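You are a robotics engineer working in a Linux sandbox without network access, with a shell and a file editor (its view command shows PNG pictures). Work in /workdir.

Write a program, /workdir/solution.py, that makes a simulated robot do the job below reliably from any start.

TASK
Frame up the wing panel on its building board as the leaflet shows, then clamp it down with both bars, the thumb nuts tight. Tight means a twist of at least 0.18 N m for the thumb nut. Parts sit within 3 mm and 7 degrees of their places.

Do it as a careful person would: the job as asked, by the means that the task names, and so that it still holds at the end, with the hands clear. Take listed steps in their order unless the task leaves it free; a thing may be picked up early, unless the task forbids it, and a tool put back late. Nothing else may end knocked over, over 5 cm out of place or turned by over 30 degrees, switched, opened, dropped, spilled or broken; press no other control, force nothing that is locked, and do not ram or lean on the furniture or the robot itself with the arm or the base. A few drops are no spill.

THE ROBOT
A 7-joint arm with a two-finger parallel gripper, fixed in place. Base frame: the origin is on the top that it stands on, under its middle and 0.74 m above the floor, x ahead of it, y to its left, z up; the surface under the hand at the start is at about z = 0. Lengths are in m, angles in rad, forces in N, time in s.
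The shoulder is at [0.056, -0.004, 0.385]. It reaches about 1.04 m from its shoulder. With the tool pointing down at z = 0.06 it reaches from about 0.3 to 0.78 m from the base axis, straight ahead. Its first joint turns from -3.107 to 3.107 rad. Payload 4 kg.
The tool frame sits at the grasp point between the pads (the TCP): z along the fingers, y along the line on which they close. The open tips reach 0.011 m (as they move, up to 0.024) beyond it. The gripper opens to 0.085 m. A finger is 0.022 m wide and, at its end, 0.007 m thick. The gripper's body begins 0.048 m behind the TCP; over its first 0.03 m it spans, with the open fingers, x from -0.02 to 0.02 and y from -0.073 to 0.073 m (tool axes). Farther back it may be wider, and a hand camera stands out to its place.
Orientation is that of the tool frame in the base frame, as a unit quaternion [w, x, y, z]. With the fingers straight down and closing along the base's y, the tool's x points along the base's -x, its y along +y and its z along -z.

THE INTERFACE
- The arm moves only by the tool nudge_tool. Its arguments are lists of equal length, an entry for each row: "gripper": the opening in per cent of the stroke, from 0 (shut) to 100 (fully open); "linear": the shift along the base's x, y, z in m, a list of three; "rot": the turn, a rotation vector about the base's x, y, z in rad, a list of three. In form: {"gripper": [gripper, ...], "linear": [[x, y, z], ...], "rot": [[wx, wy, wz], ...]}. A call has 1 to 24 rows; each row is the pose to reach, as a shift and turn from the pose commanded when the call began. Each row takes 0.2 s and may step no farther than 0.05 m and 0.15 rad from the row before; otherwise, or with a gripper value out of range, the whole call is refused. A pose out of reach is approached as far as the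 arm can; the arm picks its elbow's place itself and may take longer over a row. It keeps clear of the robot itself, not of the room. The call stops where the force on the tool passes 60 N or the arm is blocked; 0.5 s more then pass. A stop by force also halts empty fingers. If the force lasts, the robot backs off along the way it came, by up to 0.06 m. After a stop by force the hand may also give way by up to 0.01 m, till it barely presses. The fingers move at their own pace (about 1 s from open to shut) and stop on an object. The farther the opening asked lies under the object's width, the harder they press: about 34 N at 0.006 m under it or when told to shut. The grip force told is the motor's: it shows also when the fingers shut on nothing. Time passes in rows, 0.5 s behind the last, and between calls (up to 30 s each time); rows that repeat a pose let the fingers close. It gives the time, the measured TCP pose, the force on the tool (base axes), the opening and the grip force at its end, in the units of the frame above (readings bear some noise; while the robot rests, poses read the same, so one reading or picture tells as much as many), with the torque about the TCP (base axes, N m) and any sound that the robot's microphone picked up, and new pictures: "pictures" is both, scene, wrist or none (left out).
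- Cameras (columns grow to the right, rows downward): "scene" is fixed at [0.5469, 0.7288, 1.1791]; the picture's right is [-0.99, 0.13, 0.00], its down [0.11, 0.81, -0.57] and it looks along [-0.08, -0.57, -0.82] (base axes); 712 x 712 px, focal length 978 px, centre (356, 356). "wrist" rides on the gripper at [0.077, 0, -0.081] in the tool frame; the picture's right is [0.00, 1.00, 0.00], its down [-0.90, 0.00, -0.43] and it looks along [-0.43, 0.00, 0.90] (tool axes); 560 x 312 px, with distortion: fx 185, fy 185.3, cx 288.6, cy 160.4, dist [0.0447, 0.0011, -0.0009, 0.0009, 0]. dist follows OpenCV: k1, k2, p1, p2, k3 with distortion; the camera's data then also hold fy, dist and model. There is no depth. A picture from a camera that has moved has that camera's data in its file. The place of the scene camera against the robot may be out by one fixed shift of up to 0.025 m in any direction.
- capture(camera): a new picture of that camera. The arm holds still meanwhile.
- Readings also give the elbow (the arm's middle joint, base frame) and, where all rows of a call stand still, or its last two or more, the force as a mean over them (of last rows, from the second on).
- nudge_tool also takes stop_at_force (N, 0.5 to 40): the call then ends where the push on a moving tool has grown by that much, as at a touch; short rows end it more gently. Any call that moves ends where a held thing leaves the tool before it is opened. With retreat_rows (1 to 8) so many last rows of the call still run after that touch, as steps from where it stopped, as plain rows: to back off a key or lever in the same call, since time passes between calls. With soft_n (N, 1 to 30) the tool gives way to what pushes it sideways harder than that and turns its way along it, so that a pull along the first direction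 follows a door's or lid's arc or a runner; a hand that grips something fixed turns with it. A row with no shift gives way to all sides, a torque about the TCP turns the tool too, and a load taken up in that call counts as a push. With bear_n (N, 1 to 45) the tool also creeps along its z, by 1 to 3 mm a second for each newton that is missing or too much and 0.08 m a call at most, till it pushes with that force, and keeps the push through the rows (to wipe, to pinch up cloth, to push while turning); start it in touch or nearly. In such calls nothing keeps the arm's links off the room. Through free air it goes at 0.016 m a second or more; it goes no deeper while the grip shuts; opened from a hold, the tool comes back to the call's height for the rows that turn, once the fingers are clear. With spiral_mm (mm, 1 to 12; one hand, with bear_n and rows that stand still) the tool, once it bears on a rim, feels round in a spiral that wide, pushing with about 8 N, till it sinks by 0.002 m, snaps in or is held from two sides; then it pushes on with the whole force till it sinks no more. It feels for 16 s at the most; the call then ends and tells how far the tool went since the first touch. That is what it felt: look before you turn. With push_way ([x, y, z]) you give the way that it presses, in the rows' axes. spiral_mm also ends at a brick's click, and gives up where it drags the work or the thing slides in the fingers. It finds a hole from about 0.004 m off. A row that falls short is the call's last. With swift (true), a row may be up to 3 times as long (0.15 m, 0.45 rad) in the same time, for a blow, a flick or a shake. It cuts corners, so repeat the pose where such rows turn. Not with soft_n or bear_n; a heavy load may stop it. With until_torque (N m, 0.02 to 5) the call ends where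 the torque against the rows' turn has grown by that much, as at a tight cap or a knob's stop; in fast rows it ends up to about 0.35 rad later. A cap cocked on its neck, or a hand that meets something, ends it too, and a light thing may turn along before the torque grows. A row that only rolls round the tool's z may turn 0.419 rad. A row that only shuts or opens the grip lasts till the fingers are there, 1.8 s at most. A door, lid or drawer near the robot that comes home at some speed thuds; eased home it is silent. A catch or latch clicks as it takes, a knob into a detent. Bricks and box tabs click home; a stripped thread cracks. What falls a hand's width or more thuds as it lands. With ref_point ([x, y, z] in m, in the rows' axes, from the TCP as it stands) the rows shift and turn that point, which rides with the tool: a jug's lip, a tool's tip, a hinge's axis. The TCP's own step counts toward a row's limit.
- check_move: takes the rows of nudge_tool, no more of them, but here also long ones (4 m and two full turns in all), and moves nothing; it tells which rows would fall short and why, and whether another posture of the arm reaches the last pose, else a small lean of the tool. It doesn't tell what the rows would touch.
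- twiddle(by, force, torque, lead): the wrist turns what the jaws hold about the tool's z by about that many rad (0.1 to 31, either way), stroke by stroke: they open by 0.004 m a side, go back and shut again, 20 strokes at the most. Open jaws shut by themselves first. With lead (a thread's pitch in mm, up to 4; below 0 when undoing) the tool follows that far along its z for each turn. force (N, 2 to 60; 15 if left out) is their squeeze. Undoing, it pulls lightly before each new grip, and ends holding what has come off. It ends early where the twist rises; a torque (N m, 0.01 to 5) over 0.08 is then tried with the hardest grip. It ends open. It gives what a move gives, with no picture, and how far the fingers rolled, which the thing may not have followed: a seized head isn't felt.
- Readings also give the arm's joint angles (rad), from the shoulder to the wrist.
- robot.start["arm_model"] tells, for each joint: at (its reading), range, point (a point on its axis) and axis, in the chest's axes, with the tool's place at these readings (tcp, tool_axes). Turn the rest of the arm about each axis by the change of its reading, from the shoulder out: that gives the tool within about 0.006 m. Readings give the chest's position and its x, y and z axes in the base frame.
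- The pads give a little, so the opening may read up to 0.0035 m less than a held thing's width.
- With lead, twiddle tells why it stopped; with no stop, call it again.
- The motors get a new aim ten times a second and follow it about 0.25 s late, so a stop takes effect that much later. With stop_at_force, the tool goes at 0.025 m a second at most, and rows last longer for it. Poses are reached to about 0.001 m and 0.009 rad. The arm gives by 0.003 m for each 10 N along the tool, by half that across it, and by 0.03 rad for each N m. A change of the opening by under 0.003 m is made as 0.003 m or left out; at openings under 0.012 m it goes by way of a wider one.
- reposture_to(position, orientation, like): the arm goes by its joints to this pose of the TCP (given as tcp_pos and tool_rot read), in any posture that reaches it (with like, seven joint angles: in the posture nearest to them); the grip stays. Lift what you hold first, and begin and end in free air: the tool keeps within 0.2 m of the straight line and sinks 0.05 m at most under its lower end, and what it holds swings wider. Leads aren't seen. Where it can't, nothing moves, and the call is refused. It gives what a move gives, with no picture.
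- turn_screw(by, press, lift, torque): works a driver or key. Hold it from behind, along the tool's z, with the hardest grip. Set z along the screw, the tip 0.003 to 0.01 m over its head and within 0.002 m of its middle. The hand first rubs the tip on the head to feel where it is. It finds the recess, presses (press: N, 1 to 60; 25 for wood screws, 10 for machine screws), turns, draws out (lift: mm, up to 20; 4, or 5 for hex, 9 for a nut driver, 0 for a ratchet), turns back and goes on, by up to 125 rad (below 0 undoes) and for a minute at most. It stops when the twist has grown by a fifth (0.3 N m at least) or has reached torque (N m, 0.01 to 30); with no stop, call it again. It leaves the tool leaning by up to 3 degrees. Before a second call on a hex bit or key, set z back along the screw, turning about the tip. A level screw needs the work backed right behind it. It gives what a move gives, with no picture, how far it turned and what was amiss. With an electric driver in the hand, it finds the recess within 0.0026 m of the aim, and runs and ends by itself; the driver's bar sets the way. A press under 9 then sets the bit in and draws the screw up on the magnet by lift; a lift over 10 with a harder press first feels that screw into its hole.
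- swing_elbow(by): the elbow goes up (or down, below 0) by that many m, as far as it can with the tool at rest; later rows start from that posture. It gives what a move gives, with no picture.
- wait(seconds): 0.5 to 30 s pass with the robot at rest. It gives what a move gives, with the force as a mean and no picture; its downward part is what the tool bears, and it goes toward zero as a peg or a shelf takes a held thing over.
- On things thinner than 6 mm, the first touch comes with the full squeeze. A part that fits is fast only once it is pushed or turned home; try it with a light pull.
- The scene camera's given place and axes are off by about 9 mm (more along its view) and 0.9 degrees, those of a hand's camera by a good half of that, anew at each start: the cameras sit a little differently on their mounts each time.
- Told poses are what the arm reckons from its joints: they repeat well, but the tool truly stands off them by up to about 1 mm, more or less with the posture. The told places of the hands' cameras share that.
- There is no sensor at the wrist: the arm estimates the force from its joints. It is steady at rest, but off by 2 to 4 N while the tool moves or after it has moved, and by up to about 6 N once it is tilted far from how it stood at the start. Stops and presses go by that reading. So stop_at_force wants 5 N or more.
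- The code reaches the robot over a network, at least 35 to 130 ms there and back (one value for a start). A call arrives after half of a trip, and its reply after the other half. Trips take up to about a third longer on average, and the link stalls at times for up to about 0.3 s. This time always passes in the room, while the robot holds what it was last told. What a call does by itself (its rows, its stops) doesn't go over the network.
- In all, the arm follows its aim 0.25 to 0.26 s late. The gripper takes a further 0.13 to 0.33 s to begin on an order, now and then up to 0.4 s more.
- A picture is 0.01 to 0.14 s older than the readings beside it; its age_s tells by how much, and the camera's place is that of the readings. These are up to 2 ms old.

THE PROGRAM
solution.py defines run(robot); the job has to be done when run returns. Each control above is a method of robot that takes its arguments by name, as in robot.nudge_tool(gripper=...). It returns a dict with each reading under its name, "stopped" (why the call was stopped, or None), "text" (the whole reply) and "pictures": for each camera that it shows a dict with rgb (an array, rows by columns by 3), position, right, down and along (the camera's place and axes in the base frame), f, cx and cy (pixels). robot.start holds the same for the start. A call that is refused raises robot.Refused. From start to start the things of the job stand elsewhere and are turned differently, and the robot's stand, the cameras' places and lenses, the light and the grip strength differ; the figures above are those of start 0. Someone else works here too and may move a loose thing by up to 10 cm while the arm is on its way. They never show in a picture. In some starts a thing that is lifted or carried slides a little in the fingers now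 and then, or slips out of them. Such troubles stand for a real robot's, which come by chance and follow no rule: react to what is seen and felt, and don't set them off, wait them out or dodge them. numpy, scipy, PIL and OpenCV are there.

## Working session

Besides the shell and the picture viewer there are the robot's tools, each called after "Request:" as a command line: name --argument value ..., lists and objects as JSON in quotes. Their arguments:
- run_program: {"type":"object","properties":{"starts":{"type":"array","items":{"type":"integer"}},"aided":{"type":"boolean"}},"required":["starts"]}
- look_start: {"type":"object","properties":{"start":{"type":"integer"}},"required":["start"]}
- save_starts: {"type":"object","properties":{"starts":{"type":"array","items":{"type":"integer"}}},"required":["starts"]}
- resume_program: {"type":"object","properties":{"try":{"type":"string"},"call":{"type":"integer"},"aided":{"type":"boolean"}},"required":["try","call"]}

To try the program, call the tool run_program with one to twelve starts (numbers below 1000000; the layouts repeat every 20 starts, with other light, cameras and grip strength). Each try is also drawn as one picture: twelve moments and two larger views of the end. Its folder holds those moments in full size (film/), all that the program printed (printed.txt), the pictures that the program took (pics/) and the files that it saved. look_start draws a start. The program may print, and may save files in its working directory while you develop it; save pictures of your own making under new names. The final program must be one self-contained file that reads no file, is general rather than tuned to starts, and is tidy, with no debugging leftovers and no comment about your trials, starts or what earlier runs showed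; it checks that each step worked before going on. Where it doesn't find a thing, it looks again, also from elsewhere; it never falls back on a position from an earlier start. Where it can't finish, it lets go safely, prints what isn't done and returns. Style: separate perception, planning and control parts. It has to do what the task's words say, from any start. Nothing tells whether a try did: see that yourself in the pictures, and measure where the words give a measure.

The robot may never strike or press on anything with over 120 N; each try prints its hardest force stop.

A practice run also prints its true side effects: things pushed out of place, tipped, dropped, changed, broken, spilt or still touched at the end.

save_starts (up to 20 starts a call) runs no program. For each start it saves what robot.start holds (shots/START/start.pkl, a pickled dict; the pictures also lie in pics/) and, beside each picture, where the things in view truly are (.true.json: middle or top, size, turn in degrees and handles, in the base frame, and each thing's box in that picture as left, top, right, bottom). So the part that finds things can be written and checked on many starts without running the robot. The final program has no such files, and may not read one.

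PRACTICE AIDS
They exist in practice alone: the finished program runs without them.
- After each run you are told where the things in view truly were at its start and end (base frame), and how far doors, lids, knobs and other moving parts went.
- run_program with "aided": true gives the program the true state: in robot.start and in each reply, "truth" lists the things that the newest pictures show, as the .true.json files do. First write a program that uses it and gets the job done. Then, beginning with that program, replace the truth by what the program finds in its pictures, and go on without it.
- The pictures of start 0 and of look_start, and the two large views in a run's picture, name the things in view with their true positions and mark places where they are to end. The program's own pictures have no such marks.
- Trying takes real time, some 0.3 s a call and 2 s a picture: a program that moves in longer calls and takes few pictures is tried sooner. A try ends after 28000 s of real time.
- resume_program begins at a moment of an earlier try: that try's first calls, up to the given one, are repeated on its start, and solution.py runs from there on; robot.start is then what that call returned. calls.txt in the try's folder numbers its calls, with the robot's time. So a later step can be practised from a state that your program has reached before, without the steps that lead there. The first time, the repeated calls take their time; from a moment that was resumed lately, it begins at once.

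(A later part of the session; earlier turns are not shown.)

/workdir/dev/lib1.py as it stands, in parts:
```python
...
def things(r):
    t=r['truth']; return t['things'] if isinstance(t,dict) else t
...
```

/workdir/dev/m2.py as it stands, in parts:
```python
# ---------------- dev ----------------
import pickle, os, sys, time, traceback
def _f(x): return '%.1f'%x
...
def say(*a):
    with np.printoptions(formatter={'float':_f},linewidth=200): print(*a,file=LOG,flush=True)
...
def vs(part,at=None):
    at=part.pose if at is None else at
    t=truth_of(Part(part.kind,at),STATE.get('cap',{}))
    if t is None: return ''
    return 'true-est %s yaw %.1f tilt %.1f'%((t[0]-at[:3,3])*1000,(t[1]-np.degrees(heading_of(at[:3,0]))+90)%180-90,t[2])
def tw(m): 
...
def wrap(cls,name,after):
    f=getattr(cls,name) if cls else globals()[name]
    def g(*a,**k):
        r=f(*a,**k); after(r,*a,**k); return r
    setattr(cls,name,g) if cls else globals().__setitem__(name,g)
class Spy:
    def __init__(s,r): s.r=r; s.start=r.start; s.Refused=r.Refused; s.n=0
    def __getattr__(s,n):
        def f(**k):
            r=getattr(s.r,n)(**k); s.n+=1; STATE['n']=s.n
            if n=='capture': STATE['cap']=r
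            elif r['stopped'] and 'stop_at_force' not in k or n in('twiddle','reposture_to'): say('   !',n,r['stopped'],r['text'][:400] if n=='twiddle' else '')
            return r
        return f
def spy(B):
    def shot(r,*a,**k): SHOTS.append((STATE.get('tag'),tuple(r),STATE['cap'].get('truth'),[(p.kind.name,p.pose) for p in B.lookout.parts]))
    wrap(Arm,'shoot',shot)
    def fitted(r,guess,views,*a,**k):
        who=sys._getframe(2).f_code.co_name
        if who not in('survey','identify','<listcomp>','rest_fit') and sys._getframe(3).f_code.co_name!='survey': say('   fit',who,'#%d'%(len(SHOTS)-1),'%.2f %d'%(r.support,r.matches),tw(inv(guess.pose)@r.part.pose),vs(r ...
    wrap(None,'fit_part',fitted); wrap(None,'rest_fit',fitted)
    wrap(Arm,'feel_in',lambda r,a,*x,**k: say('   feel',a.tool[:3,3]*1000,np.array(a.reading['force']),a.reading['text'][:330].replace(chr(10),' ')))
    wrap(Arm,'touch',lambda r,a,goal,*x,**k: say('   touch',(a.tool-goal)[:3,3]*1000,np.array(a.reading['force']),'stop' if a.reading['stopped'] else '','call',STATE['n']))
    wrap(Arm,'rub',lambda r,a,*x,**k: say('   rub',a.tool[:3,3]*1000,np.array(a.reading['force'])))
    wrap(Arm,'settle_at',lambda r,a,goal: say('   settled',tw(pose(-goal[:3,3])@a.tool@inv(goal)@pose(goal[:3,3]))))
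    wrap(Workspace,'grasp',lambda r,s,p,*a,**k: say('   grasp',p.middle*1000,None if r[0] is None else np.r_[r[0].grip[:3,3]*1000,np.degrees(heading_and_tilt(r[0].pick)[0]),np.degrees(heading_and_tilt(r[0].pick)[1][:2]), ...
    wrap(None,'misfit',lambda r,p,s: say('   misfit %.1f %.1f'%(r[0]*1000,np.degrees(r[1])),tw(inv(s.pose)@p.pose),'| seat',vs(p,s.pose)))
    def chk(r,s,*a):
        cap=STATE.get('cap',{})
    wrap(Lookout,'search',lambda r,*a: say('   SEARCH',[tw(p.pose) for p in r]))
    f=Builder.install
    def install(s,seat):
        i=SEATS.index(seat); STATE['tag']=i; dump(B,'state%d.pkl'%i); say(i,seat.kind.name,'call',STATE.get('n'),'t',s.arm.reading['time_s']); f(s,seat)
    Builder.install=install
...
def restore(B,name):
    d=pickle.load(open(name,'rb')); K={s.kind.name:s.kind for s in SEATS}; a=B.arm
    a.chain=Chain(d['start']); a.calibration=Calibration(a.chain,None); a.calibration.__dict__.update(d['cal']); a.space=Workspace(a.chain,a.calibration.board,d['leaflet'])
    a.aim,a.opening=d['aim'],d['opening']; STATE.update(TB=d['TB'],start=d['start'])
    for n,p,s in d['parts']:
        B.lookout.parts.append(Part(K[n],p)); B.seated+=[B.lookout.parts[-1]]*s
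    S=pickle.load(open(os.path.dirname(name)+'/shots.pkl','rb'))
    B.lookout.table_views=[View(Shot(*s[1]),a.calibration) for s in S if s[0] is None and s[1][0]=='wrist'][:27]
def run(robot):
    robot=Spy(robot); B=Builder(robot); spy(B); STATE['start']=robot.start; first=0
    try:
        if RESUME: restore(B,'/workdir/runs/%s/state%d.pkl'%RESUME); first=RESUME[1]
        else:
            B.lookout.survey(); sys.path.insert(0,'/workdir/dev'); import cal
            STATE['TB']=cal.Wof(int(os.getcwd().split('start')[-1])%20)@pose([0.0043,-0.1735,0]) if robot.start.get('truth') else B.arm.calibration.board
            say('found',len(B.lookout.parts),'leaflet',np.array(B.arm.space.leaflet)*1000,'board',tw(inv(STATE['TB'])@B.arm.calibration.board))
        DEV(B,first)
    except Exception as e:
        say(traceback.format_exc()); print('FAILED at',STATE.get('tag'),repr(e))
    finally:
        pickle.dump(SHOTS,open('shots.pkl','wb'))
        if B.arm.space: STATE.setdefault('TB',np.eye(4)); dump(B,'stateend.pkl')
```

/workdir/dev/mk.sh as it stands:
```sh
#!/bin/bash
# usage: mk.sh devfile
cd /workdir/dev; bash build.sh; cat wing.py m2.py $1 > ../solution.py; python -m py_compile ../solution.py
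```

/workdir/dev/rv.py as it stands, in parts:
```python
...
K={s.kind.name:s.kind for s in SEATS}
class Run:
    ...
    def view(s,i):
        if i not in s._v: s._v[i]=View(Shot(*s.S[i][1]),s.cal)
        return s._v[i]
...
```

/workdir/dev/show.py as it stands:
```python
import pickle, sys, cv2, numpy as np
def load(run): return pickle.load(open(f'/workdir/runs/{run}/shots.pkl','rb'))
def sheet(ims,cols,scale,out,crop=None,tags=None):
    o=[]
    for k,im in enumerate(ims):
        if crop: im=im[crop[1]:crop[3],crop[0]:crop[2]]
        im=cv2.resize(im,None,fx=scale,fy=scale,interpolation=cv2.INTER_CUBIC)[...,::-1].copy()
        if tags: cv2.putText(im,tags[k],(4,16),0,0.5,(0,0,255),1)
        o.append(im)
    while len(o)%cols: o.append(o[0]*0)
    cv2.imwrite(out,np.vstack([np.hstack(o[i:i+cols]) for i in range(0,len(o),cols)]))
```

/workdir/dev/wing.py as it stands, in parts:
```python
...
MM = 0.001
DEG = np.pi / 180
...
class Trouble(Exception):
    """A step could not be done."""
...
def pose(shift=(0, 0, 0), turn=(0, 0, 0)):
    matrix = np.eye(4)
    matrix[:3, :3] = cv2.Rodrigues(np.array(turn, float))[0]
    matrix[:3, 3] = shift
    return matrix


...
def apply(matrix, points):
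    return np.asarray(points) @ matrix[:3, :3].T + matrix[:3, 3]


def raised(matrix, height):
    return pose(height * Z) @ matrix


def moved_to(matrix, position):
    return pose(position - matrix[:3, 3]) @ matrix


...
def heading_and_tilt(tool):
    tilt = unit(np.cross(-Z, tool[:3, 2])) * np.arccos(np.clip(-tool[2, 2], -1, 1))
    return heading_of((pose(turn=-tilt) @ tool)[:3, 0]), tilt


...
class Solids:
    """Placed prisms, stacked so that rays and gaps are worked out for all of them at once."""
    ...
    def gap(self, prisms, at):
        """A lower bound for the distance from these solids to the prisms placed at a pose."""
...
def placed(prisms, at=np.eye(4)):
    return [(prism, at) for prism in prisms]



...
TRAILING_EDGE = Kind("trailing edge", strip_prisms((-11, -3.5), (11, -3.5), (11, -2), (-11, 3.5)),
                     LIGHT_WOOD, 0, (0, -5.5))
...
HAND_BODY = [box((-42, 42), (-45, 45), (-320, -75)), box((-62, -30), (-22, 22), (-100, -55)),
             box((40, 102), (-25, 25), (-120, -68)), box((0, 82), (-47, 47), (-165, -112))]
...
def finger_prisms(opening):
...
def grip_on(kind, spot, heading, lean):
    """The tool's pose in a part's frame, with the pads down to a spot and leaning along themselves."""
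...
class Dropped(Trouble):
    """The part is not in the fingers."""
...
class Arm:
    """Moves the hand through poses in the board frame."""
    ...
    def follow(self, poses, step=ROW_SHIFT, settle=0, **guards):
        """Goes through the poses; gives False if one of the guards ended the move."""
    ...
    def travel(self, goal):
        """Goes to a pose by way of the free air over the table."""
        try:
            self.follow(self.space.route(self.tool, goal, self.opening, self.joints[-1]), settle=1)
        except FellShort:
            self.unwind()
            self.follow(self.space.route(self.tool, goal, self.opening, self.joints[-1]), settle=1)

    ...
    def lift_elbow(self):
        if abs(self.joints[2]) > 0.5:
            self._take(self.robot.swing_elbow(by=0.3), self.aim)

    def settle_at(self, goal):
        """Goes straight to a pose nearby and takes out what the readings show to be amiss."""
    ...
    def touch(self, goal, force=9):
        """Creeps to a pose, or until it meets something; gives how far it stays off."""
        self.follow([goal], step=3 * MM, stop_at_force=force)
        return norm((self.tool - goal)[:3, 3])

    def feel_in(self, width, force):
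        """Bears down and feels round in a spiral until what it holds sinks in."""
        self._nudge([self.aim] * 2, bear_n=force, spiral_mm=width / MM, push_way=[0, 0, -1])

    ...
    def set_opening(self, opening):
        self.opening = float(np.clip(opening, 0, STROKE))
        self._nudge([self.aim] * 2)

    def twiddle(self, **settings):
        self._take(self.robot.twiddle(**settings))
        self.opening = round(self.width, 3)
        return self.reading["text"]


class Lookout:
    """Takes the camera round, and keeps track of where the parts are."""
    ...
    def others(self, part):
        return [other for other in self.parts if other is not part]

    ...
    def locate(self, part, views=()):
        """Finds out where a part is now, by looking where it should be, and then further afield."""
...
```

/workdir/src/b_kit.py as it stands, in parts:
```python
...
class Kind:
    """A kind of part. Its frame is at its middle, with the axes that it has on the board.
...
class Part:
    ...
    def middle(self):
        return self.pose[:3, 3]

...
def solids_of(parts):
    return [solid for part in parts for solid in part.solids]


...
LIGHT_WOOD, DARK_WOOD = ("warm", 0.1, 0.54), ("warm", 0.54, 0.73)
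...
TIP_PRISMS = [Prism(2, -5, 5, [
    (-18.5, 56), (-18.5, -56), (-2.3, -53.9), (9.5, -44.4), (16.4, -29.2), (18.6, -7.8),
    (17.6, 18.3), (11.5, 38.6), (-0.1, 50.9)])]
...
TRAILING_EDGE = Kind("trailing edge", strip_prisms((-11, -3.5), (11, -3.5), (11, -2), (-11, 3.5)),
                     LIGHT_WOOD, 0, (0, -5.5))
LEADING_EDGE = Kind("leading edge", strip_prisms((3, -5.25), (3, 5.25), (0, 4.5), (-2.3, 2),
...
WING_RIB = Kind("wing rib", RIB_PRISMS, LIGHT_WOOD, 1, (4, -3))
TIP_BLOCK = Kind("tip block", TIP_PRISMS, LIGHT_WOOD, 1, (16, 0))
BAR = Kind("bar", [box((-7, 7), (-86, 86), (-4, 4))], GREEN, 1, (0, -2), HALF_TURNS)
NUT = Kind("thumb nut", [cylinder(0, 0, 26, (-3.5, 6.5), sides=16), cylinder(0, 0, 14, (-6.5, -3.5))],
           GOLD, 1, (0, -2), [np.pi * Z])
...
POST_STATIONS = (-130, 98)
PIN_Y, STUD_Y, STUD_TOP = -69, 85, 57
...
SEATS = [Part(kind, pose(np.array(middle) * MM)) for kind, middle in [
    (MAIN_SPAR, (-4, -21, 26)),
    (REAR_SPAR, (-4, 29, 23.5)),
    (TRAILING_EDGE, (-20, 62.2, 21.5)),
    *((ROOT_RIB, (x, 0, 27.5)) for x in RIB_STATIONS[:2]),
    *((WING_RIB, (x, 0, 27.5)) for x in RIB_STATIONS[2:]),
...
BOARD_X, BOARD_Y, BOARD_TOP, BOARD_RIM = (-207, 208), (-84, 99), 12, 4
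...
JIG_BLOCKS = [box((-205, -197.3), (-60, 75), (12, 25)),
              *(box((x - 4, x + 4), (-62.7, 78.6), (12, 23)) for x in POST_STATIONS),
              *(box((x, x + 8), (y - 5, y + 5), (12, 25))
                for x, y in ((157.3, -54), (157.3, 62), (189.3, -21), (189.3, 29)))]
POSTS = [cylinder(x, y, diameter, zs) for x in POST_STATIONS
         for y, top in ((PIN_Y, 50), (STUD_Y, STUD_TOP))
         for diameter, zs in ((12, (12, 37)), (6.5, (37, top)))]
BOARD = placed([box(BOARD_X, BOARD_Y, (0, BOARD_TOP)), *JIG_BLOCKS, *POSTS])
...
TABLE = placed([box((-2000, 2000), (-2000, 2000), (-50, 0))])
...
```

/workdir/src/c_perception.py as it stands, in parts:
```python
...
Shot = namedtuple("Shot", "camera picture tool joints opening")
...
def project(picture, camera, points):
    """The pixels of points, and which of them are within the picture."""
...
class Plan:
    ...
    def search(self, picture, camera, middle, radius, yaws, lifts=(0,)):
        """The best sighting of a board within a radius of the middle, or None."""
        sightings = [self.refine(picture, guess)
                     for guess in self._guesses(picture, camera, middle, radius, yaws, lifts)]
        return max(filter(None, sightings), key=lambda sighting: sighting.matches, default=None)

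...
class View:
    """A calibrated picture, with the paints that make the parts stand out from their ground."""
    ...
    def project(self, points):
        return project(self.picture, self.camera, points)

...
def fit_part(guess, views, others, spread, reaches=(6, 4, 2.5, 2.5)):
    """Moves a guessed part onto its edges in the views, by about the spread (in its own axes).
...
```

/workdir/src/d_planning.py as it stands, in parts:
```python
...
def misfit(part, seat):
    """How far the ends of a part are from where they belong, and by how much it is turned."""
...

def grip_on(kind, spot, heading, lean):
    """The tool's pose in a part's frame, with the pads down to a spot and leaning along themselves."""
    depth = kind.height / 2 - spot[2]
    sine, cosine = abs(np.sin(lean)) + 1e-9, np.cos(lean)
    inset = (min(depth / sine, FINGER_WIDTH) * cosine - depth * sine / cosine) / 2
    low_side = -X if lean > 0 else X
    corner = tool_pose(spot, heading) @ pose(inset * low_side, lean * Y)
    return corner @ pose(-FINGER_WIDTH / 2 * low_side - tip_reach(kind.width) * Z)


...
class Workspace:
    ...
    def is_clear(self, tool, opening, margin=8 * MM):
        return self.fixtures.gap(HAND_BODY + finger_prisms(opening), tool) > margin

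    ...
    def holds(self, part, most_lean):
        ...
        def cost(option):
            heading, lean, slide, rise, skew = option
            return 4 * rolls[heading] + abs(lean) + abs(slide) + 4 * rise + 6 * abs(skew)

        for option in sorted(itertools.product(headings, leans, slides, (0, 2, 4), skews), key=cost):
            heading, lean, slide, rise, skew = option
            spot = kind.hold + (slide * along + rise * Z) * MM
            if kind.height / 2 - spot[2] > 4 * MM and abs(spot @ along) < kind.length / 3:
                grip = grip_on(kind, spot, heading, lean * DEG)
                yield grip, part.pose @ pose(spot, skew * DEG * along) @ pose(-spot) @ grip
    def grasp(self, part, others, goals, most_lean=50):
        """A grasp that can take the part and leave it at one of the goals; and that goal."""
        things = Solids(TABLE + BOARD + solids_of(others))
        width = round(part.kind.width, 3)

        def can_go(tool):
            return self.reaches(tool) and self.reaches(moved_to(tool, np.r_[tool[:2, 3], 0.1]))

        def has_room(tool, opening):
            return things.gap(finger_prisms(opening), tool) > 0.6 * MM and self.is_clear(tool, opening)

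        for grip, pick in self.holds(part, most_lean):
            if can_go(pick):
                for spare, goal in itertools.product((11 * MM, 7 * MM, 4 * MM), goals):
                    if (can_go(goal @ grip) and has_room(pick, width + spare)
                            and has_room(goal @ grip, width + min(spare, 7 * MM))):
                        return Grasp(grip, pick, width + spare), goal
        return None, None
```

```bash
cd /workdir; grep -A4 'call 205' runs/016_start2/log.txt | cut -c1-700; tail -5 runs/016_start2/calls.txt; grep -B3 -A6 'feel' runs/016_start13/log.txt | cut -c1-200;  grep -B3 -A6 'feel' runs/016_start7/log.txt | cut -c1-200
```

```text
   touch [-0.3 0.2 5.8] [-0.3 -1.6 -0.6] stop call 205
   feel [-18.9 60.8 41.2] [13.2 -9.1 3.9] time_s: 361.1 tcp_pos: [0.5031, 0.048, 0.0412] tool_rot: [0.014, 0.922, 0.387, 0.018] force: [13.2, -9.1, 3.9] mean force: [0.13, -0.86, 6.8] torque: [0.18, -0.33, -0.1] width: 0.0217 grasp_force: 41.7 joint angles: [-0.016, 0.915, -0.195, 1.901, 0.536, 0.337, 0.187] elbow: [0.392, -0.0111, 0.6429] joints allow a turn about the 
Traceback (most recent call last):
  File "solution.py", line 1478, in run
    DEV(B,first)
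204 341.2 s nudge_tool
205 343.9 s nudge_tool
206 361.1 s nudge_tool
207 362.9 s nudge_tool
208 364.1 s nudge_tool
   touch [-0.2 -0.1 -0.4] [0.0 -0.1 2.2]  call 113
   settled [-0.1 -0.5 0.3 0.2 0.1 -0.0]
   touch [-1.3 -0.2 6.2] [0.3 0.7 1.2] stop call 117
   feel [-18.9 62.2 37.7] [-2.8 -0.9 4.2] time_s: 213.7 tcp_pos: [0.3624, -0.0959, 0.038] tool_rot: [0.01, 0.926, 0.378, -0.013] force: [-2.8, -0.9, 4.2] mean force: [-0.62, 0.32, 8.42] torque: [0.13,
   misfit 7.8 1.9 [2.0 0.1 -1.8 0.5 -1.8 -0.5] | seat true-est [  0.1437 184.8391  -5.5   ] yaw 0.0 tilt 0.0
   fit locate #46 0.95 163 [-1.4 -0.1 2.1 -0.5 1.8 0.4] true-est [0.2389 0.2135 0.2278] yaw 0.1 tilt 0.0
   misfit 0.8 0.1 [0.6 0.1 0.3 -0.0 0.0 -0.1] | seat true-est [0.8508 0.2842 0.5   ] yaw 0.0 tilt 0.0
3 root rib call 129 t 226.2
   grasp [-271.1 30.5 17.3] [-0.0 4.0 23.1 89.9 0.0 -0.0 14.0]
   fit pick #47 1.00 74 [-0.0 -0.5 0.0 -0.0 -0.0 0.0] true-est [0.9061 0.7223 0.717 ] yaw 0.0 tilt 0.0
--
   settled [-0.5 0.1 -0.5 0.2 0.2 0.0]
   touch [-0.4 -0.1 5.7] [0.1 0.7 0.9] stop call 229
   ! nudge_tool stopped in row 2: it sank and bears again, or is held from two sides; the commanded pose is now the measured one 
   feel [3.5 4.5 48.1] [-1.0 2.2 -0.2] time_s: 370.5 tcp_pos: [0.3058, -0.0708, 0.0484] tool_rot: [-0.008, 0.925, -0.379, -0.009] force: [-1.0, 2.2, -0.2] mean force: [-0.77, 0.8, 7.63] torque: [-0.07
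   misfit 1.8 1.5 [0.4 1.0 0.0 -1.3 0.5 0.5] | seat true-est [-38.4127   0.9659   0.5   ] yaw 0.0 tilt 0.0
   fit locate #76 0.94 159 [0.7 1.0 -0.6 -0.0 -0.0 0.3] true-est [-0.2392  0.7042  1.1287] yaw -0.3 tilt 0.0
   misfit 1.5 0.3 [0.7 1.0 -0.6 -0.0 -0.0 0.3] | seat true-est [0.4782 1.6731 0.5   ] yaw 0.0 tilt 0.0
9 wing rib call 237 t 377.0
   grasp [297.6 30.3 17.8] [-0.0 5.6 22.0 89.9 -5.0 0.0 14.0]
   fit pick #77 1.00 74 [-0.0 -0.1 -0.0 0.0 -0.0 0.0] true-est [0.7284 0.5084 0.2916] yaw 0.1 tilt 0.0
   settled [0.0 -0.0 -0.5 -0.1 -0.3 -0.0]
   touch [0.4 -0.0 6.2] [2.1 1.6 2.1] stop call 158
   ! nudge_tool stopped in row 2: it sank and bears again, or is held from two sides; the commanded pose is now the measured one 
   feel [-22.1 62.3 41.1] [0.9 1.0 2.3] time_s: 266.2 tcp_pos: [0.3243, 0.1914, 0.0419] tool_rot: [-0.002, 0.712, 0.702, -0.005] force: [0.9, 1.0, 2.3] mean force: [2.42, 1.47, 9.1] torque: [-0.25, 0.
   misfit 3.3 0.9 [-1.7 -0.1 1.1 -0.5 -0.2 -0.7] | seat true-est [ -1.3 185.3  -5.5] yaw -0.0 tilt 0.0
   fit locate #58 0.95 176 [-0.2 0.1 -0.0 0.0 -0.0 -0.1] true-est [-0.0622  0.231   0.5484] yaw 0.1 tilt 0.0
   misfit 0.5 0.1 [-0.2 0.1 -0.0 0.0 -0.0 -0.1] | seat true-est [-0.3  0.3  0.5] yaw -0.0 tilt 0.0
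3 root rib call 170 t 277.6
   grasp [-271.2 30.3 17.1] [-0.0 4.0 23.1 89.9 0.0 -0.0 14.0]
   fit pick #59 1.00 74 [0.2 -0.3 -0.0 0.0 0.0 0.0] true-est [-0.2804  0.5113  0.9172] yaw 0.1 tilt 0.0
```

```bash
cd /workdir/dev; cat > t25.py <<'EOF'
from rv import *
for run in ('016_start0','016_start2','016_start7','016_start13','014_start9'):
    R=Run(run); print(run,np.array(R.state['leaflet'])*1000,end=' ')
    tool=pose((-0.02,0.2472,0.0155))@grip_on(TRAILING_EDGE,TRAILING_EDGE.hold,np.pi,0)
    print([round(R.space.fixtures.gap([p],tool)*1000,1) for p in HAND_BODY+finger_prisms(0.026)])
R=Run('016_start13'); ims=[]
for i in (40,41,42):
    v=R.view(i); im=v.picture['rgb'].copy(); im=cv2.resize(im,None,fx=2,fy=2,interpolation=cv2.INTER_CUBIC)
    foot,end=R.state['leaflet']
    for a,b in (((-0.3,foot,0),(end,foot,0)),((end,foot,0),(end,foot+0.1,0.285))):
        px,ok=v.project(np.linspace(a,b,60))
        for p in px[ok]: cv2.circle(im,tuple(np.int32(p*2+0.5)),1,(255,0,0),-1)
    ims.append(im)
V=[R.view(i) for i in range(1,28)]
for i in (20,21,22):
    v=R.view(i); im=v.picture['rgb'].copy(); im=cv2.resize(im,None,fx=2,fy=2,interpolation=cv2.INTER_CUBIC)
    for a,b in (((-0.3,foot,0),(end,foot,0)),((end,foot,0),(end,foot+0.1,0.285))):
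        px,ok=v.project(np.linspace(a,b,60))
        for p in px[ok]: cv2.circle(im,tuple(np.int32(p*2+0.5)),1,(255,0,0),-1)
    ims.append(im)
sheet([ims[k] for k in (1,3,4,5)],2,0.8,'/workdir/v/a.png')
EOF
python t25.py
```

```text
016_start0 [274. 126.] [np.float64(18.9), np.float64(34.0), np.float64(35.4), np.float64(29.2), np.float64(9.8), np.float64(6.1), np.float64(14.8), np.float64(-3.9), np.float64(40.9), np.float64(49.5), np.float64(54.9), np.float64(66.8)]
016_start2 [280. 200.] [np.float64(24.5), np.float64(39.6), np.float64(41.1), np.float64(34.9), np.float64(15.5), np.float64(11.8), np.float64(20.5), np.float64(1.7), np.float64(46.6), np.float64(55.2), np.float64(60.6), np.float64(72.5)]
016_start7 [280. 246.] [np.float64(24.5), np.float64(39.6), np.float64(41.1), np.float64(34.9), np.float64(15.5), np.float64(11.8), np.float64(20.5), np.float64(1.7), np.float64(46.6), np.float64(55.2), np.float64(60.6), np.float64(72.5)]
016_start13 [284. 222.] [np.float64(28.3), np.float64(43.4), np.float64(44.9), np.float64(38.7), np.float64(19.2), np.float64(15.6), np.float64(24.2), np.float64(5.5), np.float64(50.4), np.float64(59.0), np.float64(64.3), np.float64(76.3)]
014_start9 [290. 216.] [np.float64(34.0), np.float64(49.1), np.float64(50.5), np.float64(44.3), np.float64(24.9), np.float64(21.2), np.float64(29.9), np.float64(11.2), np.float64(56.0), np.float64(64.6), np.float64(70.0), np.float64(81.9)]
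```

View /workdir/v/a.png

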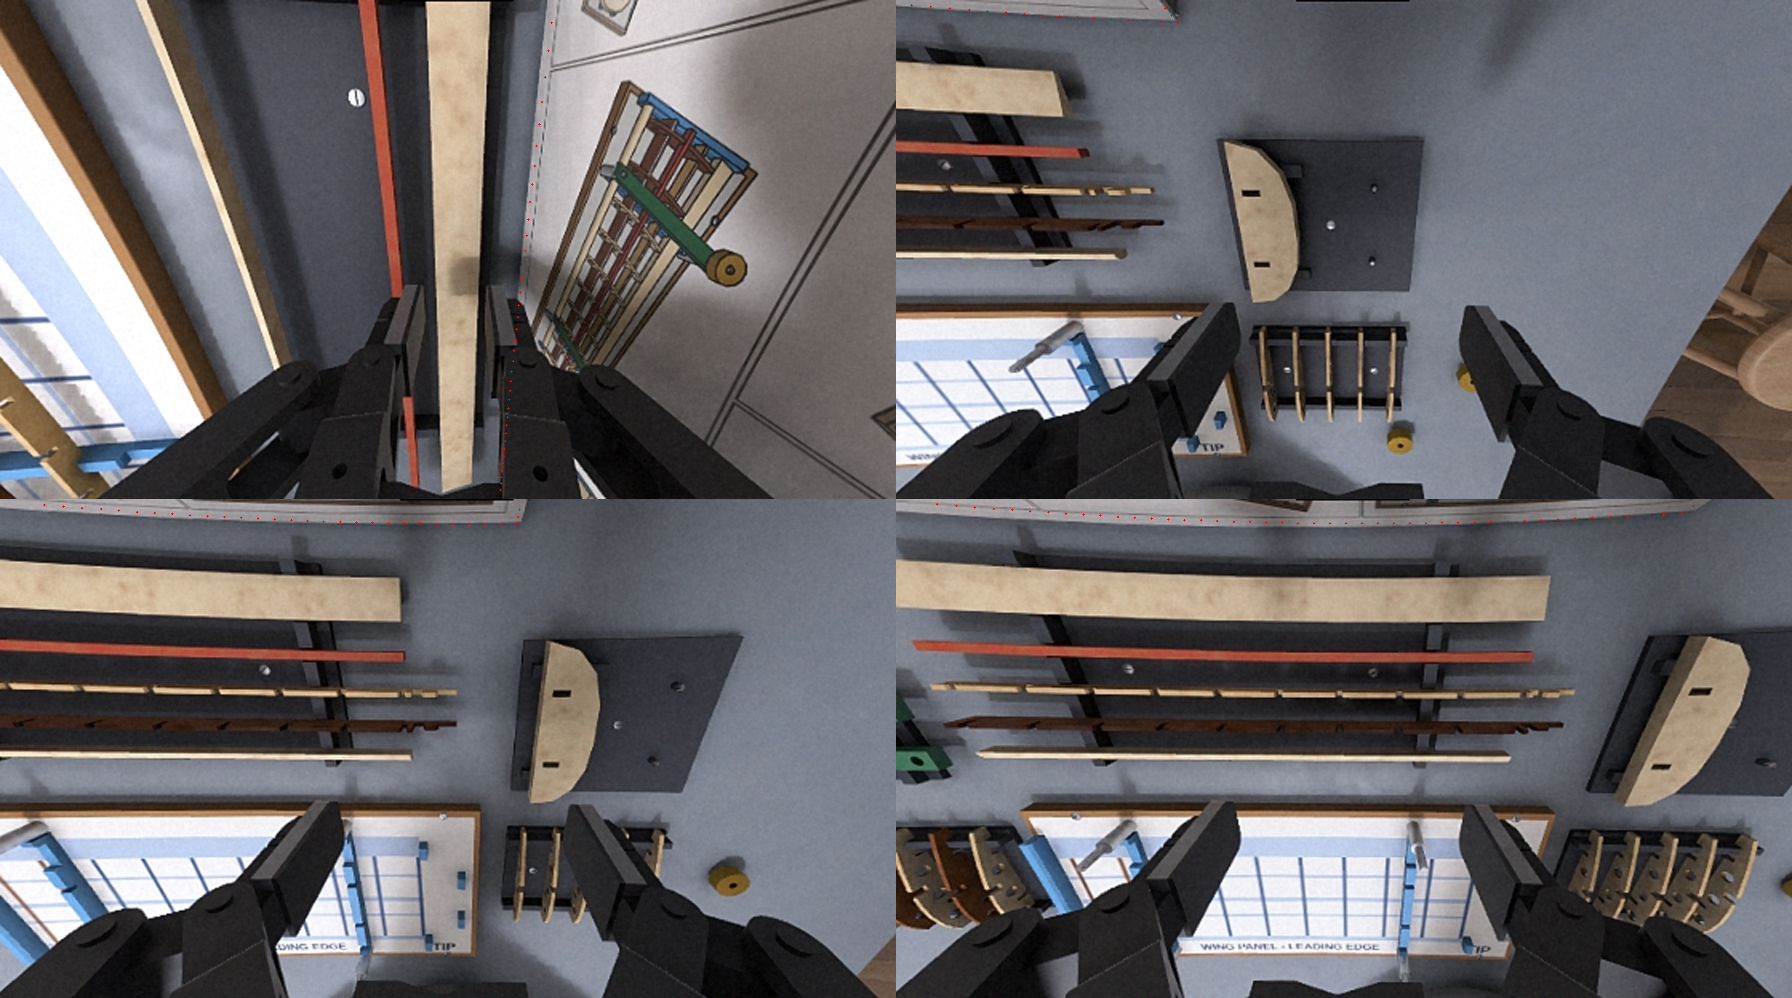

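```bash
cd /workdir; python - <<'EOF'
p='src/b_kit.py'; s=open(p).read()
s=s.replace("                     LIGHT_WOOD, 0, (0, -5.5))","                     LIGHT_WOOD, 0, (0, -6.5))")
s=s.replace('TIP_BLOCK = Kind("tip block", TIP_PRISMS, LIGHT_WOOD, 1, (16, 0))','TIP_BLOCK = Kind("tip block", TIP_PRISMS, LIGHT_WOOD, 1, (22, 1))')
open(p,'w').write(s)
p='src/d_planning.py'; s=open(p).read()
s=s.replace('''            heading, lean, slide, rise, skew = option
            return 4 * rolls[heading] + abs(lean) + abs(slide) + 4 * rise + 6 * abs(skew)

        for option in sorted(itertools.product(headings, leans, slides, (0, 2, 4), skews), key=cost):
            heading, lean, slide, rise, skew = option
            spot = kind.hold + (slide * along + rise * Z) * MM
            if kind.height / 2 - spot[2] > 4 * MM and abs(spot @ along) < kind.length / 3:
''','''            heading, lean, slide, skew = option
            return 4 * rolls[heading] + abs(lean) + abs(slide) + 6 * abs(skew)

        for option in sorted(itertools.product(headings, leans, slides, skews), key=cost):
            heading, lean, slide, skew = option
            spot = kind.hold + slide * MM * along
            spot[2] += max(floor_under(part.middle) - apply(part.pose, spot)[2], 0)
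            if abs(spot @ along) < kind.length / 3:
''')
s=s.replace('''def grip_on(''','''def floor_under(point):
    on_board = BOARD_X[0] < point[0] / MM < BOARD_X[1] and BOARD_Y[0] < point[1] / MM < BOARD_Y[1]
    return BOARD_TOP * MM if on_board else 0.0


def grip_on(''')
s=s.replace("things = Solids(TABLE + BOARD + solids_of(others))","things = Solids(placed([*JIG_BLOCKS, *POSTS]) + solids_of(others))\n        ground = Solids(TABLE + BOARD[:1])")
s=s.replace('''            return things.gap(finger_prisms(opening), tool) > 0.6 * MM and self.is_clear(tool, opening)
''','''            fingers = finger_prisms(opening)
            return (things.gap(fingers, tool) > 0.3 * MM and ground.gap(fingers, tool) > -2 * MM
                    and self.is_clear(tool, opening, 3 * MM))
''')
open(p,'w').write(s)
EOF
cat > src/g_builder.py <<'EOF'


class Builder:
    """Puts the parts in their seats, one by one."""

    HOVER = 24 * MM
    ATTEMPTS = 8
    # Where to aim, across and along a part, each time that it does not go in.
    PROBES = np.array([(0, 0), (1, 0), (-1, 0), (0, 1.5), (0, -1.5), (0, 0), (1.5, 1), (-1.5, -1),
                       (-1.5, 1), (1.5, -1), (0, 3), (0, -3)]) * MM
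    TIP_DROP = 6.5 * MM
    PITCH, TORQUE = 1.0, 0.3

    def __init__(self, robot):
        self.arm = Arm(robot)
        self.lookout = Lookout(self.arm)
        self.seated = []

    def build(self, seats):
        for seat in seats:
            self.install(seat)

    def choose(self, seat):
        """The loose part of the seat's kind that lies nearest to it."""
        lookout = self.lookout
        loose = [p for p in lookout.parts if p.kind is seat.kind and p not in self.seated]
        if not loose:
            loose = lookout.search(seat.kind, lookout.parts, seat.middle)
            lookout.parts += loose
        return min(loose, key=lambda part: norm(part.middle - seat.middle))

    def install(self, seat):
        part, probes = self.choose(seat), itertools.cycle(self.PROBES)
        put_in = {TIP_BLOCK: self.set_tip, BAR: self.set_bar, NUT: self.screw_on}.get(seat.kind, self.slot_in)
        for _ in range(self.ATTEMPTS):
            try:
                put_in(part, seat, probes)
            except Dropped:
                self.withdraw(self.arm.opening)
            self.lookout.locate(part, [self.lookout.view()])
            distance, angle = misfit(part, seat)
            if distance < 3 * MM and angle < 7 * DEG:
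                part.pose = seat.pose
                self.seated.append(part)
                return
        raise Trouble(f"the {seat.kind.name} would not go home")

    def withdraw(self, opening):
        """Opens the fingers and lifts them clear."""
        self.arm.set_opening(opening)
        tool = self.arm.tool
        self.arm.follow([raised(tool, max(self.arm.space.TRAVEL_HEIGHT - tool[2, 3], 0))], step=0.02)

    def pick(self, part, goals, **limits):
        """Takes up a part so that it can go to one of the goals; gives the grip and that goal."""
        arm, lookout, kind = self.arm, self.lookout, part.kind
        for _ in range(3):
            grasp, goal = arm.space.grasp(part, lookout.others(part), goals, **limits)
            if grasp is None:
                raise Trouble(f"the {kind.name} cannot be taken from where it lies")
            arm.lift_elbow()
            arm.opening = grasp.opening
            arm.travel(grasp.pick @ pose(-0.03 * Z))
            spread = [2 * MM, 2 * MM, 0.3 * MM, 0.2 * DEG, 0.2 * DEG, 2 * MM / max(kind.length, 0.1)]
            fit = fit_part(part, [lookout.view()], lookout.others(part), spread)
            if fit.support > 0.5 and fit.matches > 10:
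                break
            lookout.locate(part)
        pick = fit.part.pose @ inv(part.pose) @ grasp.pick
        part.pose = fit.part.pose
        arm.settle_at(pick @ pose(-0.02 * Z))
        if arm.touch(pick) > 2 * MM:
            raise Dropped("the fingers met something on the way")
        arm.set_opening(0)
        if not kind.width - 4.5 * MM < arm.width < kind.width + 2 * MM or arm.width < 0.3 * MM:
            arm.opening = grasp.opening
            raise Dropped("the fingers did not shut on it")
        slip = apply(inv(pick), arm.tool[:3, 3])
        return grasp.grip @ pose((slip[0], 0, slip[2])), goal

    def held(self, part, grip):
        """The grip, with any slide along the pads that the camera shows."""
        arm, kind = self.arm, part.kind
        part.pose = arm.tool @ inv(grip)
        spread = np.array([0.1 * MM] * 3 + [0.02 * DEG] * 3)
        spread[kind.along] = 3 * MM
        if kind is NUT:
            spread[kind.across] = 3 * MM
        fit = fit_part(part, [self.lookout.view()], self.lookout.others(part), spread, (9, 5, 2.5))
        return inv(fit.part.pose) @ arm.tool

    @contextlib.contextmanager
    def holding(self, part, goals, **limits):
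        """Takes a part to just over one of the goals; gives the tool's pose for that goal.

        When the block ends, the part is let go.
        """
        arm, kind = self.arm, part.kind
        grip, goal = self.pick(part, goals, **limits)
        try:
            if kind.length < 0.2:
                aside = -10 * MM * np.sign(goal[0, 3]) * X
                arm.travel(pose(aside + 45 * MM * Z) @ goal @ grip)
                grip = self.held(part, grip)
            else:
                arm.travel(raised(goal @ grip, self.HOVER))
            if arm.width < 0.3 * MM:
                raise Dropped("the fingers are empty")
            yield goal @ grip
        finally:
            part.pose = arm.tool @ inv(grip)
        self.withdraw(kind.width + 7 * MM)
        if misfit(part, Part(kind, goal))[0] < 4 * MM:
            part.pose = goal

    def lower(self, tool, kind, probe, depth):
        """Lowers the held part onto its goal; gives how far the tool stays over it."""
        shift = probe[0] * np.eye(3)[kind.across] + probe[1] * np.eye(3)[kind.along]
        aim = pose(shift) @ tool
        if self.arm.tool[2, 3] < aim[2, 3] + self.HOVER - 2 * MM:
            self.arm.follow([moved_to(self.arm.tool, np.r_[self.arm.tool[:2, 3], aim[2, 3] + self.HOVER])], step=0.008)
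        self.arm.settle_at(raised(aim, self.HOVER))
        self.arm.touch(raised(aim, -depth), 12)
        return self.arm.tool[2, 3] - aim[2, 3]

    def slot_in(self, part, seat, probes):
        """Lowers a strip or a rib into its slots.

        Outside the combs it is not pressed, for that would lever the spars out.
        """
        depth = 2 * MM if POST_STATIONS[0] < seat.middle[0] / MM < POST_STATIONS[1] else 0
        with self.holding(part, [seat.pose @ twin for twin in part.kind.symmetries]) as tool:
            for probe in itertools.islice(probes, 5):
                if self.lower(tool, part.kind, probe, depth) < 5.5 * MM:
                    break

    def set_tip(self, part, seat, probes):
        """Starts the tip block on the spars' tabs, as low as the last rib lets the finger go."""
        with self.holding(part, [raised(seat.pose, self.TIP_DROP)]) as tool:
            self.lower(tool, part.kind, next(probes), 0)
        part.pose = seat.pose

    def set_bar(self, part, seat, probes):
        with self.holding(part, [seat.pose @ twin for twin in part.kind.symmetries]) as tool:
            if self.lower(tool, part.kind, (0, 0), 1 * MM) > 5 * MM:
                self.arm.feel_in(3 * MM, 10)

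    def screw_on(self, part, seat, probes):
        arm = self.arm
        start = raised(seat.pose, STUD_TOP * MM + NUT.height / 2 - seat.middle[2])
        goals = [start @ pose(turn=angle * Z) for angle in np.arange(0, 360, 30) * DEG]
        with self.holding(part, goals, most_lean=0) as tool:
            self.lower(tool, part.kind, next(probes), 2 * MM)
            for _ in range(4):
                arm.twiddle(by=31, lead=self.PITCH, torque=self.TORQUE)
EOF
python - <<'EOF'
p='/workdir/dev/m2.py'; s=open(p).read()
s=s.replace("""        if RESUME: restore(B,'/workdir/runs/%s/state%d.pkl'%RESUME); first=RESUME[1]
""","""        num=int(re.search(r'start(\\d+)',os.getcwd()).group(1))
        if RESUME: run_,name,first=RESUME[num]; restore(B,'/workdir/runs/%s_start%d/state%s.pkl'%(run_,num,name))
""").replace("cal.Wof(int(os.getcwd().split('start')[-1])%20)@pose([0.0043,-0.1735,0])","cal.Wof(num%20)@pose([0.0042,-0.1731,0])").replace("import pickle,","import re, pickle,")
s=s.replace("""    def chk(r,s,*a):
        cap=STATE.get('cap',{})
""","")
s=s.replace("""    wrap(None,'misfit',lambda r,p,s: say(""","""    wrap(None,'misfit',lambda r,p,s: sys._getframe(2).f_code.co_name=='holding' or say(""")
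s=s.replace("a.reading['text'][:330].replace(chr(10),' ')","brief(a.reading)")
s=s.replace("r['text'][:400] if n=='twiddle' else ''","brief(r) if n=='twiddle' else ''")
s=s.replace("class Spy:","""def brief(r): return ' | '.join(l for l in r['text'].split(chr(10)) if not re.match('(time_s|tool_rot|joint|elbow|chest|grasp_f|truth|truly)',l))[:600]
class Spy:""")
s=s.replace("return 'true-est %s yaw %.1f tilt %.1f'%((t[0]-at[:3,3])*1000,","return 'true-est [%.1f %.1f %.1f] yaw %.1f tilt %.1f'%(*(t[0]-at[:3,3])*1000,")
s=s.replace("if t is None: return ''","if t is None or part.kind in(BAR,NUT) and 0: return ''")
s=s.replace("""    B.lookout.table_views=[View(Shot(*s[1]),a.calibration) for s in S if s[0] is None and s[1][0]=='wrist'][:27]
""","""    S=[s for s in S if s[0] is None]; SHOTS.extend(S)
    B.lookout.table_views=[View(Shot(*s[1]),a.calibration) for s in S if s[1][0]=='wrist'][:27]
""")
open(p,'w').write(s)
EOF
cat > dev/d2.py <<'EOF'
RESUME={7:('016','end',15),13:('016','end',15)}
def DEV(B,first):
    B.ATTEMPTS=1
    for seat in SEATS[first:]:
        try: B.install(seat)
        except Trouble as e:
            say('TROUBLE',e); B.seated.append(B.choose(seat))
EOF
dev/mk.sh d2.py; cd dev; cat > t26.py <<'EOF'
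from rv import *
for run in ('016_start7','016_start13'):
    R=Run(run); print(R.state['n']); P=[Part(K[n],p) for n,p,s in R.state['parts']]
    for p,seat in [(p,s) for s in SEATS[15:] for p in P if p.kind is s.kind]:
        goals=[raised(seat.pose@t,0.0065*(p.kind is TIP_BLOCK)+0.012*(p.kind is NUT)) for t in p.kind.symmetries]
        g,goal=R.space.grasp(p,[q for q in P if q is not p],goals)
        print(p.kind.name,p.middle*1000,None if g is None else (g.grip[:3,3]*1000,np.degrees(heading_and_tilt(g.pick)[1]),g.opening))
EOF
python t26.py
```

```text
399
tip block [252.5  169.41  16.23] (array([-0.  , 23.79, 24.44]), array([-4.99, -0.25,  0.  ]), np.float64(0.048))
bar [-315.18  194.78   16.21] (array([ 0.  ,  0.  , 22.16]), array([-0.,  0.,  0.]), np.float64(0.025))
bar [-315.11  144.63   15.8 ] (array([ 0.  ,  0.  , 22.16]), array([-0., -0.,  0.]), np.float64(0.025))
bar [-315.18  194.78   16.21] (array([ 0.  , -2.76, 23.39]), array([-0. , -7.5,  0. ]), np.float64(0.025))
bar [-315.11  144.63   15.8 ] (array([ 0.  , -2.76, 23.39]), array([-0. , -7.5,  0. ]), np.float64(0.025))
thumb nut [420.11 256.67   6.77] (array([-0.  , -0.  , 21.67]), array([-0.,  0.,  0.]), np.float64(0.037))
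thumb nut [418.6   30.82   6.88] (array([-0.  , -0.  , 21.67]), array([ 0.,  0., -0.]), np.float64(0.037))
thumb nut [420.11 256.67   6.77] (array([-0.  , -0.  , 21.67]), array([-0.,  0.,  0.]), np.float64(0.037))
thumb nut [418.6   30.82   6.88] (array([-0.  , -0.  , 21.67]), array([ 0.,  0., -0.]), np.float64(0.037))
357
tip block [262.27 170.06  16.65] (array([-0.  , 22.9 , 24.02]), array([-2.5, -0. ,  0. ]), np.float64(0.048))
bar [-317.84  181.58   15.99] (array([-0.  , -0.  , 22.16]), array([-0., -0.,  0.]), np.float64(0.025))
bar [-314.97  144.76   15.86] (array([-0.  , -0.  , 22.16]), array([-0., -0.,  0.]), np.float64(0.025))
bar [-317.84  181.58   15.99] (array([-0.  ,  1.84, 23.03]), array([-0.18, -5.  ,  0.  ]), np.float64(0.025))
bar [-314.97  144.76   15.86] (array([-0.  ,  1.84, 23.03]), array([-0., -5.,  0.]), np.float64(0.025))
thumb nut [425.82  27.2    6.65] (array([-0.  , -0.  , 21.67]), array([ 0.,  0., -0.]), np.float64(0.037))
thumb nut [365.95 -62.07   6.38] (array([ 0.  , -0.  , 21.67]), array([ 0.,  0., -0.]), np.float64(0.037))
thumb nut [425.82  27.2    6.65] (array([-0.  , -0.  , 21.67]), array([ 0.,  0., -0.]), np.float64(0.037))
thumb nut [365.95 -62.07   6.38] (array([ 0.  , -0.  , 21.67]), array([ 0.,  0., -0.]), np.float64(0.037))
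```

Request:
resume_program --try "016_start13" --call 357 --aided true

```text
start 13: the program ran to its end; ended at 1030 s after 106 calls; force stops 0; side effects: none; picture: runs/017_start13/film.png
truly, at the start (base frame, m): leading edge strip middle [0.426, -0.157, 0.017], turned -135.0 degrees; main spar middle [0.431, -0.184, 0.02], turned -135.0 degrees; rear spar middle [0.446, -0.2, 0.018], turned -135.0 degrees; top stringer middle [0.473, -0.204, 0.016], turned -135.0 degrees; trailing edge strip middle [0.494, -0.225, 0.016], turned -135.0 degrees; root rib middle [0.557, 0.143, 0.018], turned -135.0 degrees; root rib middle [0.518, 0.105, 0.018], turned -135.0 degrees; wing rib middle [0.576, 0.163, 0.018], turned -135.0 degrees; wing rib middle [0.538, 0.124, 0.018], turned -135.0 degrees; wing rib middle [0.499, 0.086, 0.018], turned -135.0 degrees; wing rib middle [0.154, -0.259, 0.018], turned -135.0 degrees; wing rib middle [0.135, -0.278, 0.018], turned -135.0 degrees; wing rib middle [0.116, -0.297, 0.018], turned -135.0 degrees; wing rib middle [0.097, -0.316, 0.018], turned -135.0 degrees; wing rib middle [0.078, -0.335, 0.018], turned -135.0 degrees; wing tip block middle [0.24, -0.371, 0.017], turned -135.0 degrees
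truly, at the end (base frame, m): leading edge strip middle [0.281, -0.013, 0.023], turned -135.0 degrees; main spar middle [0.294, -0.047, 0.026], turned -135.0 degrees; rear spar middle [0.329, -0.083, 0.024], turned -135.0 degrees; top stringer middle [0.319, -0.052, 0.033], turned -135.0 degrees; trailing edge strip middle [0.363, -0.095, 0.022], turned -135.0 degrees; root rib middle [0.411, 0.041, 0.028], turned -135.0 degrees; root rib middle [0.438, 0.068, 0.028], turned -135.0 degrees; wing rib middle [0.197, -0.175, 0.028], turned -135.0 degrees; wing rib middle [0.358, -0.013, 0.028], turned -135.0 degrees; wing rib middle [0.385, 0.014, 0.028], turned -135.0 degrees; wing rib middle [0.331, -0.04, 0.028], turned -135.0 degrees; wing rib middle [0.304, -0.067, 0.028], turned -135.0 degrees; wing rib middle [0.277, -0.094, 0.028], turned -135.0 degrees; wing rib middle [0.25, -0.121, 0.028], turned -135.0 degrees; wing rib middle [0.224, -0.148, 0.028], turned -135.0 degrees; wing tip block middle [0.181, -0.194, 0.027], turned -135.0 degrees
```

```bash
cd /workdir; cut -c1-620 runs/017_start13/log.txt; cat runs/017_start13/printed.txt | head
```

```text
15 tip block call None t 542.2
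   grasp [262.3 170.1 16.7] [-0.0 22.9 24.0 90.0 -2.5 -0.0 48.0]
   fit pick #29 0.99 90 [-0.0 0.1 0.1 -0.1 0.0 -0.0] true-est [0.8 0.6 0.3] yaw -0.0 tilt 0.0
   settled [0.1 0.4 -0.1 0.1 0.1 -0.1]
   touch [-0.4 0.3 -0.2] [0.1 -0.1 0.2]  call 7
   fit held #30 0.84 48 [0.2 -0.2 0.0 -0.0 -0.0 -0.0] true-est [0.4 0.9 0.8] yaw -1.0 tilt 0.0
   settled [0.0 0.4 -0.1 -0.0 0.2 -0.0]
   touch [-0.0 0.2 0.1] [-0.5 -0.2 0.9]  call 14
   fit locate #33 0.98 112 [-0.2 1.0 -0.1 0.0 0.0 0.5] true-est [0.7 -0.1 0.1] yaw -0.5 tilt 0.0
   misfit 1.2 0.5 [-0.2 1.0 -0.1 0.0 0.0 0.5] | seat true-est [0.5 0.9 0.0] yaw 0.0 tilt 0.0
16 bar call 21 t 569.8
   grasp [-315.0 144.8 15.9] [-0.0 -0.0 22.2 180.0 -0.0 -0.0 25.0]
   fit pick #34 0.99 87 [0.3 0.4 -0.1 0.1 0.0 0.0] 
   settled [-0.4 -0.1 0.1 0.1 0.2 0.1]
   touch [0.3 -0.4 0.4] [-0.4 -0.5 0.8]  call 26
   fit held #35 0.76 47 [0.3 -0.7 -0.0 -0.0 0.0 -0.0] 
   settled [-0.4 0.3 0.1 0.1 0.1 0.0]
   touch [-0.4 -0.0 1.0] [-0.5 -0.4 4.0]  call 33
   fit locate #38 0.88 187 [-0.5 0.2 0.1 -0.0 0.0 -0.0] 
   misfit 0.5 0.0 [-0.5 0.2 0.1 -0.0 0.0 -0.0] | seat 
17 bar call 40 t 598.2
   grasp [-317.8 181.6 16.0] [-0.0 1.8 23.0 178.0 -0.2 -5.0 25.0]
   fit pick #39 0.99 87 [0.6 0.2 -0.1 0.0 0.0 -0.0] 
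   settled [-0.0 -0.1 0.2 0.2 -0.0 -0.1]
   touch [-0.3 -0.7 -0.1] [0.1 0.1 0.5]  call 46
   fit held #40 0.97 60 [0.1 0.1 -0.0 0.0 0.0 -0.0] 
   settled [0.1 -0.5 -0.1 -0.3 0.2 -0.1]
   touch [0.1 -0.1 1.2] [-0.2 -0.8 3.2]  call 54
   fit locate #43 0.90 190 [-0.0 -0.2 0.2 -0.0 -0.0 -0.2] 
   misfit 0.4 0.2 [-0.0 -0.2 0.2 -0.0 -0.0 -0.2] | seat 
18 thumb nut call 61 t 627.6
   grasp [366.0 -62.1 6.4] [0.0 -0.0 21.7 31.0 0.0 0.0 37.0]
   fit pick #44 0.82 31 [-0.0 -0.0 -0.0 0.0 -0.0 -0.0] 
   settled [-0.2 0.3 -0.1 -0.2 -0.2 -0.0]
   touch [0.0 0.2 0.2] [-0.4 0.2 0.7]  call 66
   fit held #45 1.00 6 [0.2 -1.2 -0.0 0.0 0.0 0.0] 
   settled [0.2 0.5 -0.2 0.3 0.1 0.1]
   touch [-0.0 -0.3 0.3] [-0.5 1.8 1.4]  call 72
   ! twiddle None tcp_pos: [0.4574, -0.033, 0.0822] | force: [-0.8, 0.0, -0.4] | mean force: [-0.95, -0.1, -0.32] | torque: [0.13, -0.28, -0.34] | width: 0.0389 | fingers rolled: 16.232 | strokes: 6
   ! twiddle the grip shut on nothing tcp_pos: [0.4578, -0.0337, 0.0846] | force: [-0.7, -0.3, 0.7] | mean force: [-0.69, -0.24, 0.74] | torque: [0.13, -0.23, 0.0] | width: 0.0 | fingers rolled: 9.652 | strokes: 5 | stopped: the grip shut on nothing
   ! twiddle the jaws are shut, and hold nothing tcp_pos: [0.4578, -0.0337, 0.0846] | force: [-0.7, -0.3, 0.7] | mean force: [-0.7, -0.24, 0.7] | torque: [0.12, -0.23, 0.01] | width: 0.0 | fingers rolled: 0.0 | strokes: 0 | stopped: the jaws are shut, and hold nothing
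   ! twiddle the jaws are shut, and hold nothing tcp_pos: [0.4578, -0.0337, 0.0846] | force: [-0.7, -0.2, 0.7] | mean force: [-0.72, -0.22, 0.69] | torque: [0.1, -0.22, 0.01] | width: 0.0 | fingers rolled: 0.0 | strokes: 0 | stopped: the jaws are shut, and hold nothing
   fit locate #48 0.96 43 [-0.0 0.0 -9.3 0.0 -0.0 -0.4] 
   misfit 2.7 0.0 [-0.0 0.0 2.7 0.0 -0.0 -0.4] | seat 
19 thumb nut call 83 t 790.3
   grasp [425.8 27.2 6.7] [-0.0 -0.0 21.7 32.6 0.0 0.0 37.0]
   fit pick #49 0.84 32 [-0.5 -0.1 -0.0 -0.0 0.0 -0.1] 
   settled [0.1 -0.3 -0.1 0.1 -0.0 -0.0]
   touch [0.2 -0.2 -0.8] [-0.5 -0.7 1.8]  call 87
   fit held #50 1.00 7 [0.3 -0.0 -0.0 -0.0 0.0 0.0] 
   settled [0.2 -0.2 -0.5 0.4 0.1 0.1]
   touch [-0.2 0.4 0.0] [-0.3 0.0 0.8]  call 95
   ! twiddle None tcp_pos: [0.2956, -0.1943, 0.0811] | force: [-0.3, 1.2, -1.0] | mean force: [-0.11, 0.91, -1.11] | torque: [-0.26, -0.22, -0.14] | width: 0.038 | fingers rolled: 15.533 | strokes: 6
   ! twiddle None tcp_pos: [0.2962, -0.1945, 0.0798] | force: [0.9, 0.2, 0.4] | mean force: [0.91, 0.27, 0.4] | torque: [-0.05, 0.08, 0.02] | width: 0.036 | fingers rolled: 12.566 | strokes: 5
   ! twiddle None tcp_pos: [0.2964, -0.195, 0.0794] | force: [-0.9, -0.4, -0.3] | mean force: [-0.9, -0.42, -0.76] | torque: [-0.04, -0.2, -0.18] | width: 0.036 | fingers rolled: 12.566 | strokes: 5
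   ! twiddle the twist at the wrist rose to the torque asked for tcp_pos: [0.2962, -0.1948, 0.0793] | force: [0.3, 0.4, 0.8] | mean force: [0.32, 0.38, 0.84] | torque: [0.04, 0.06, -0.09] | width: 0.036 | fingers rolled: 0.384 | strokes: 2 | stopped: the twist at the wrist rose to the torque asked for
   fit locate #53 0.90 52 [-0.5 -0.6 -5.6 -0.1 1.0 -1.6] 
   misfit 0.4 0.0 [0.0 -0.3 0.3 -0.0 -0.0 -22.4] | seat 
```

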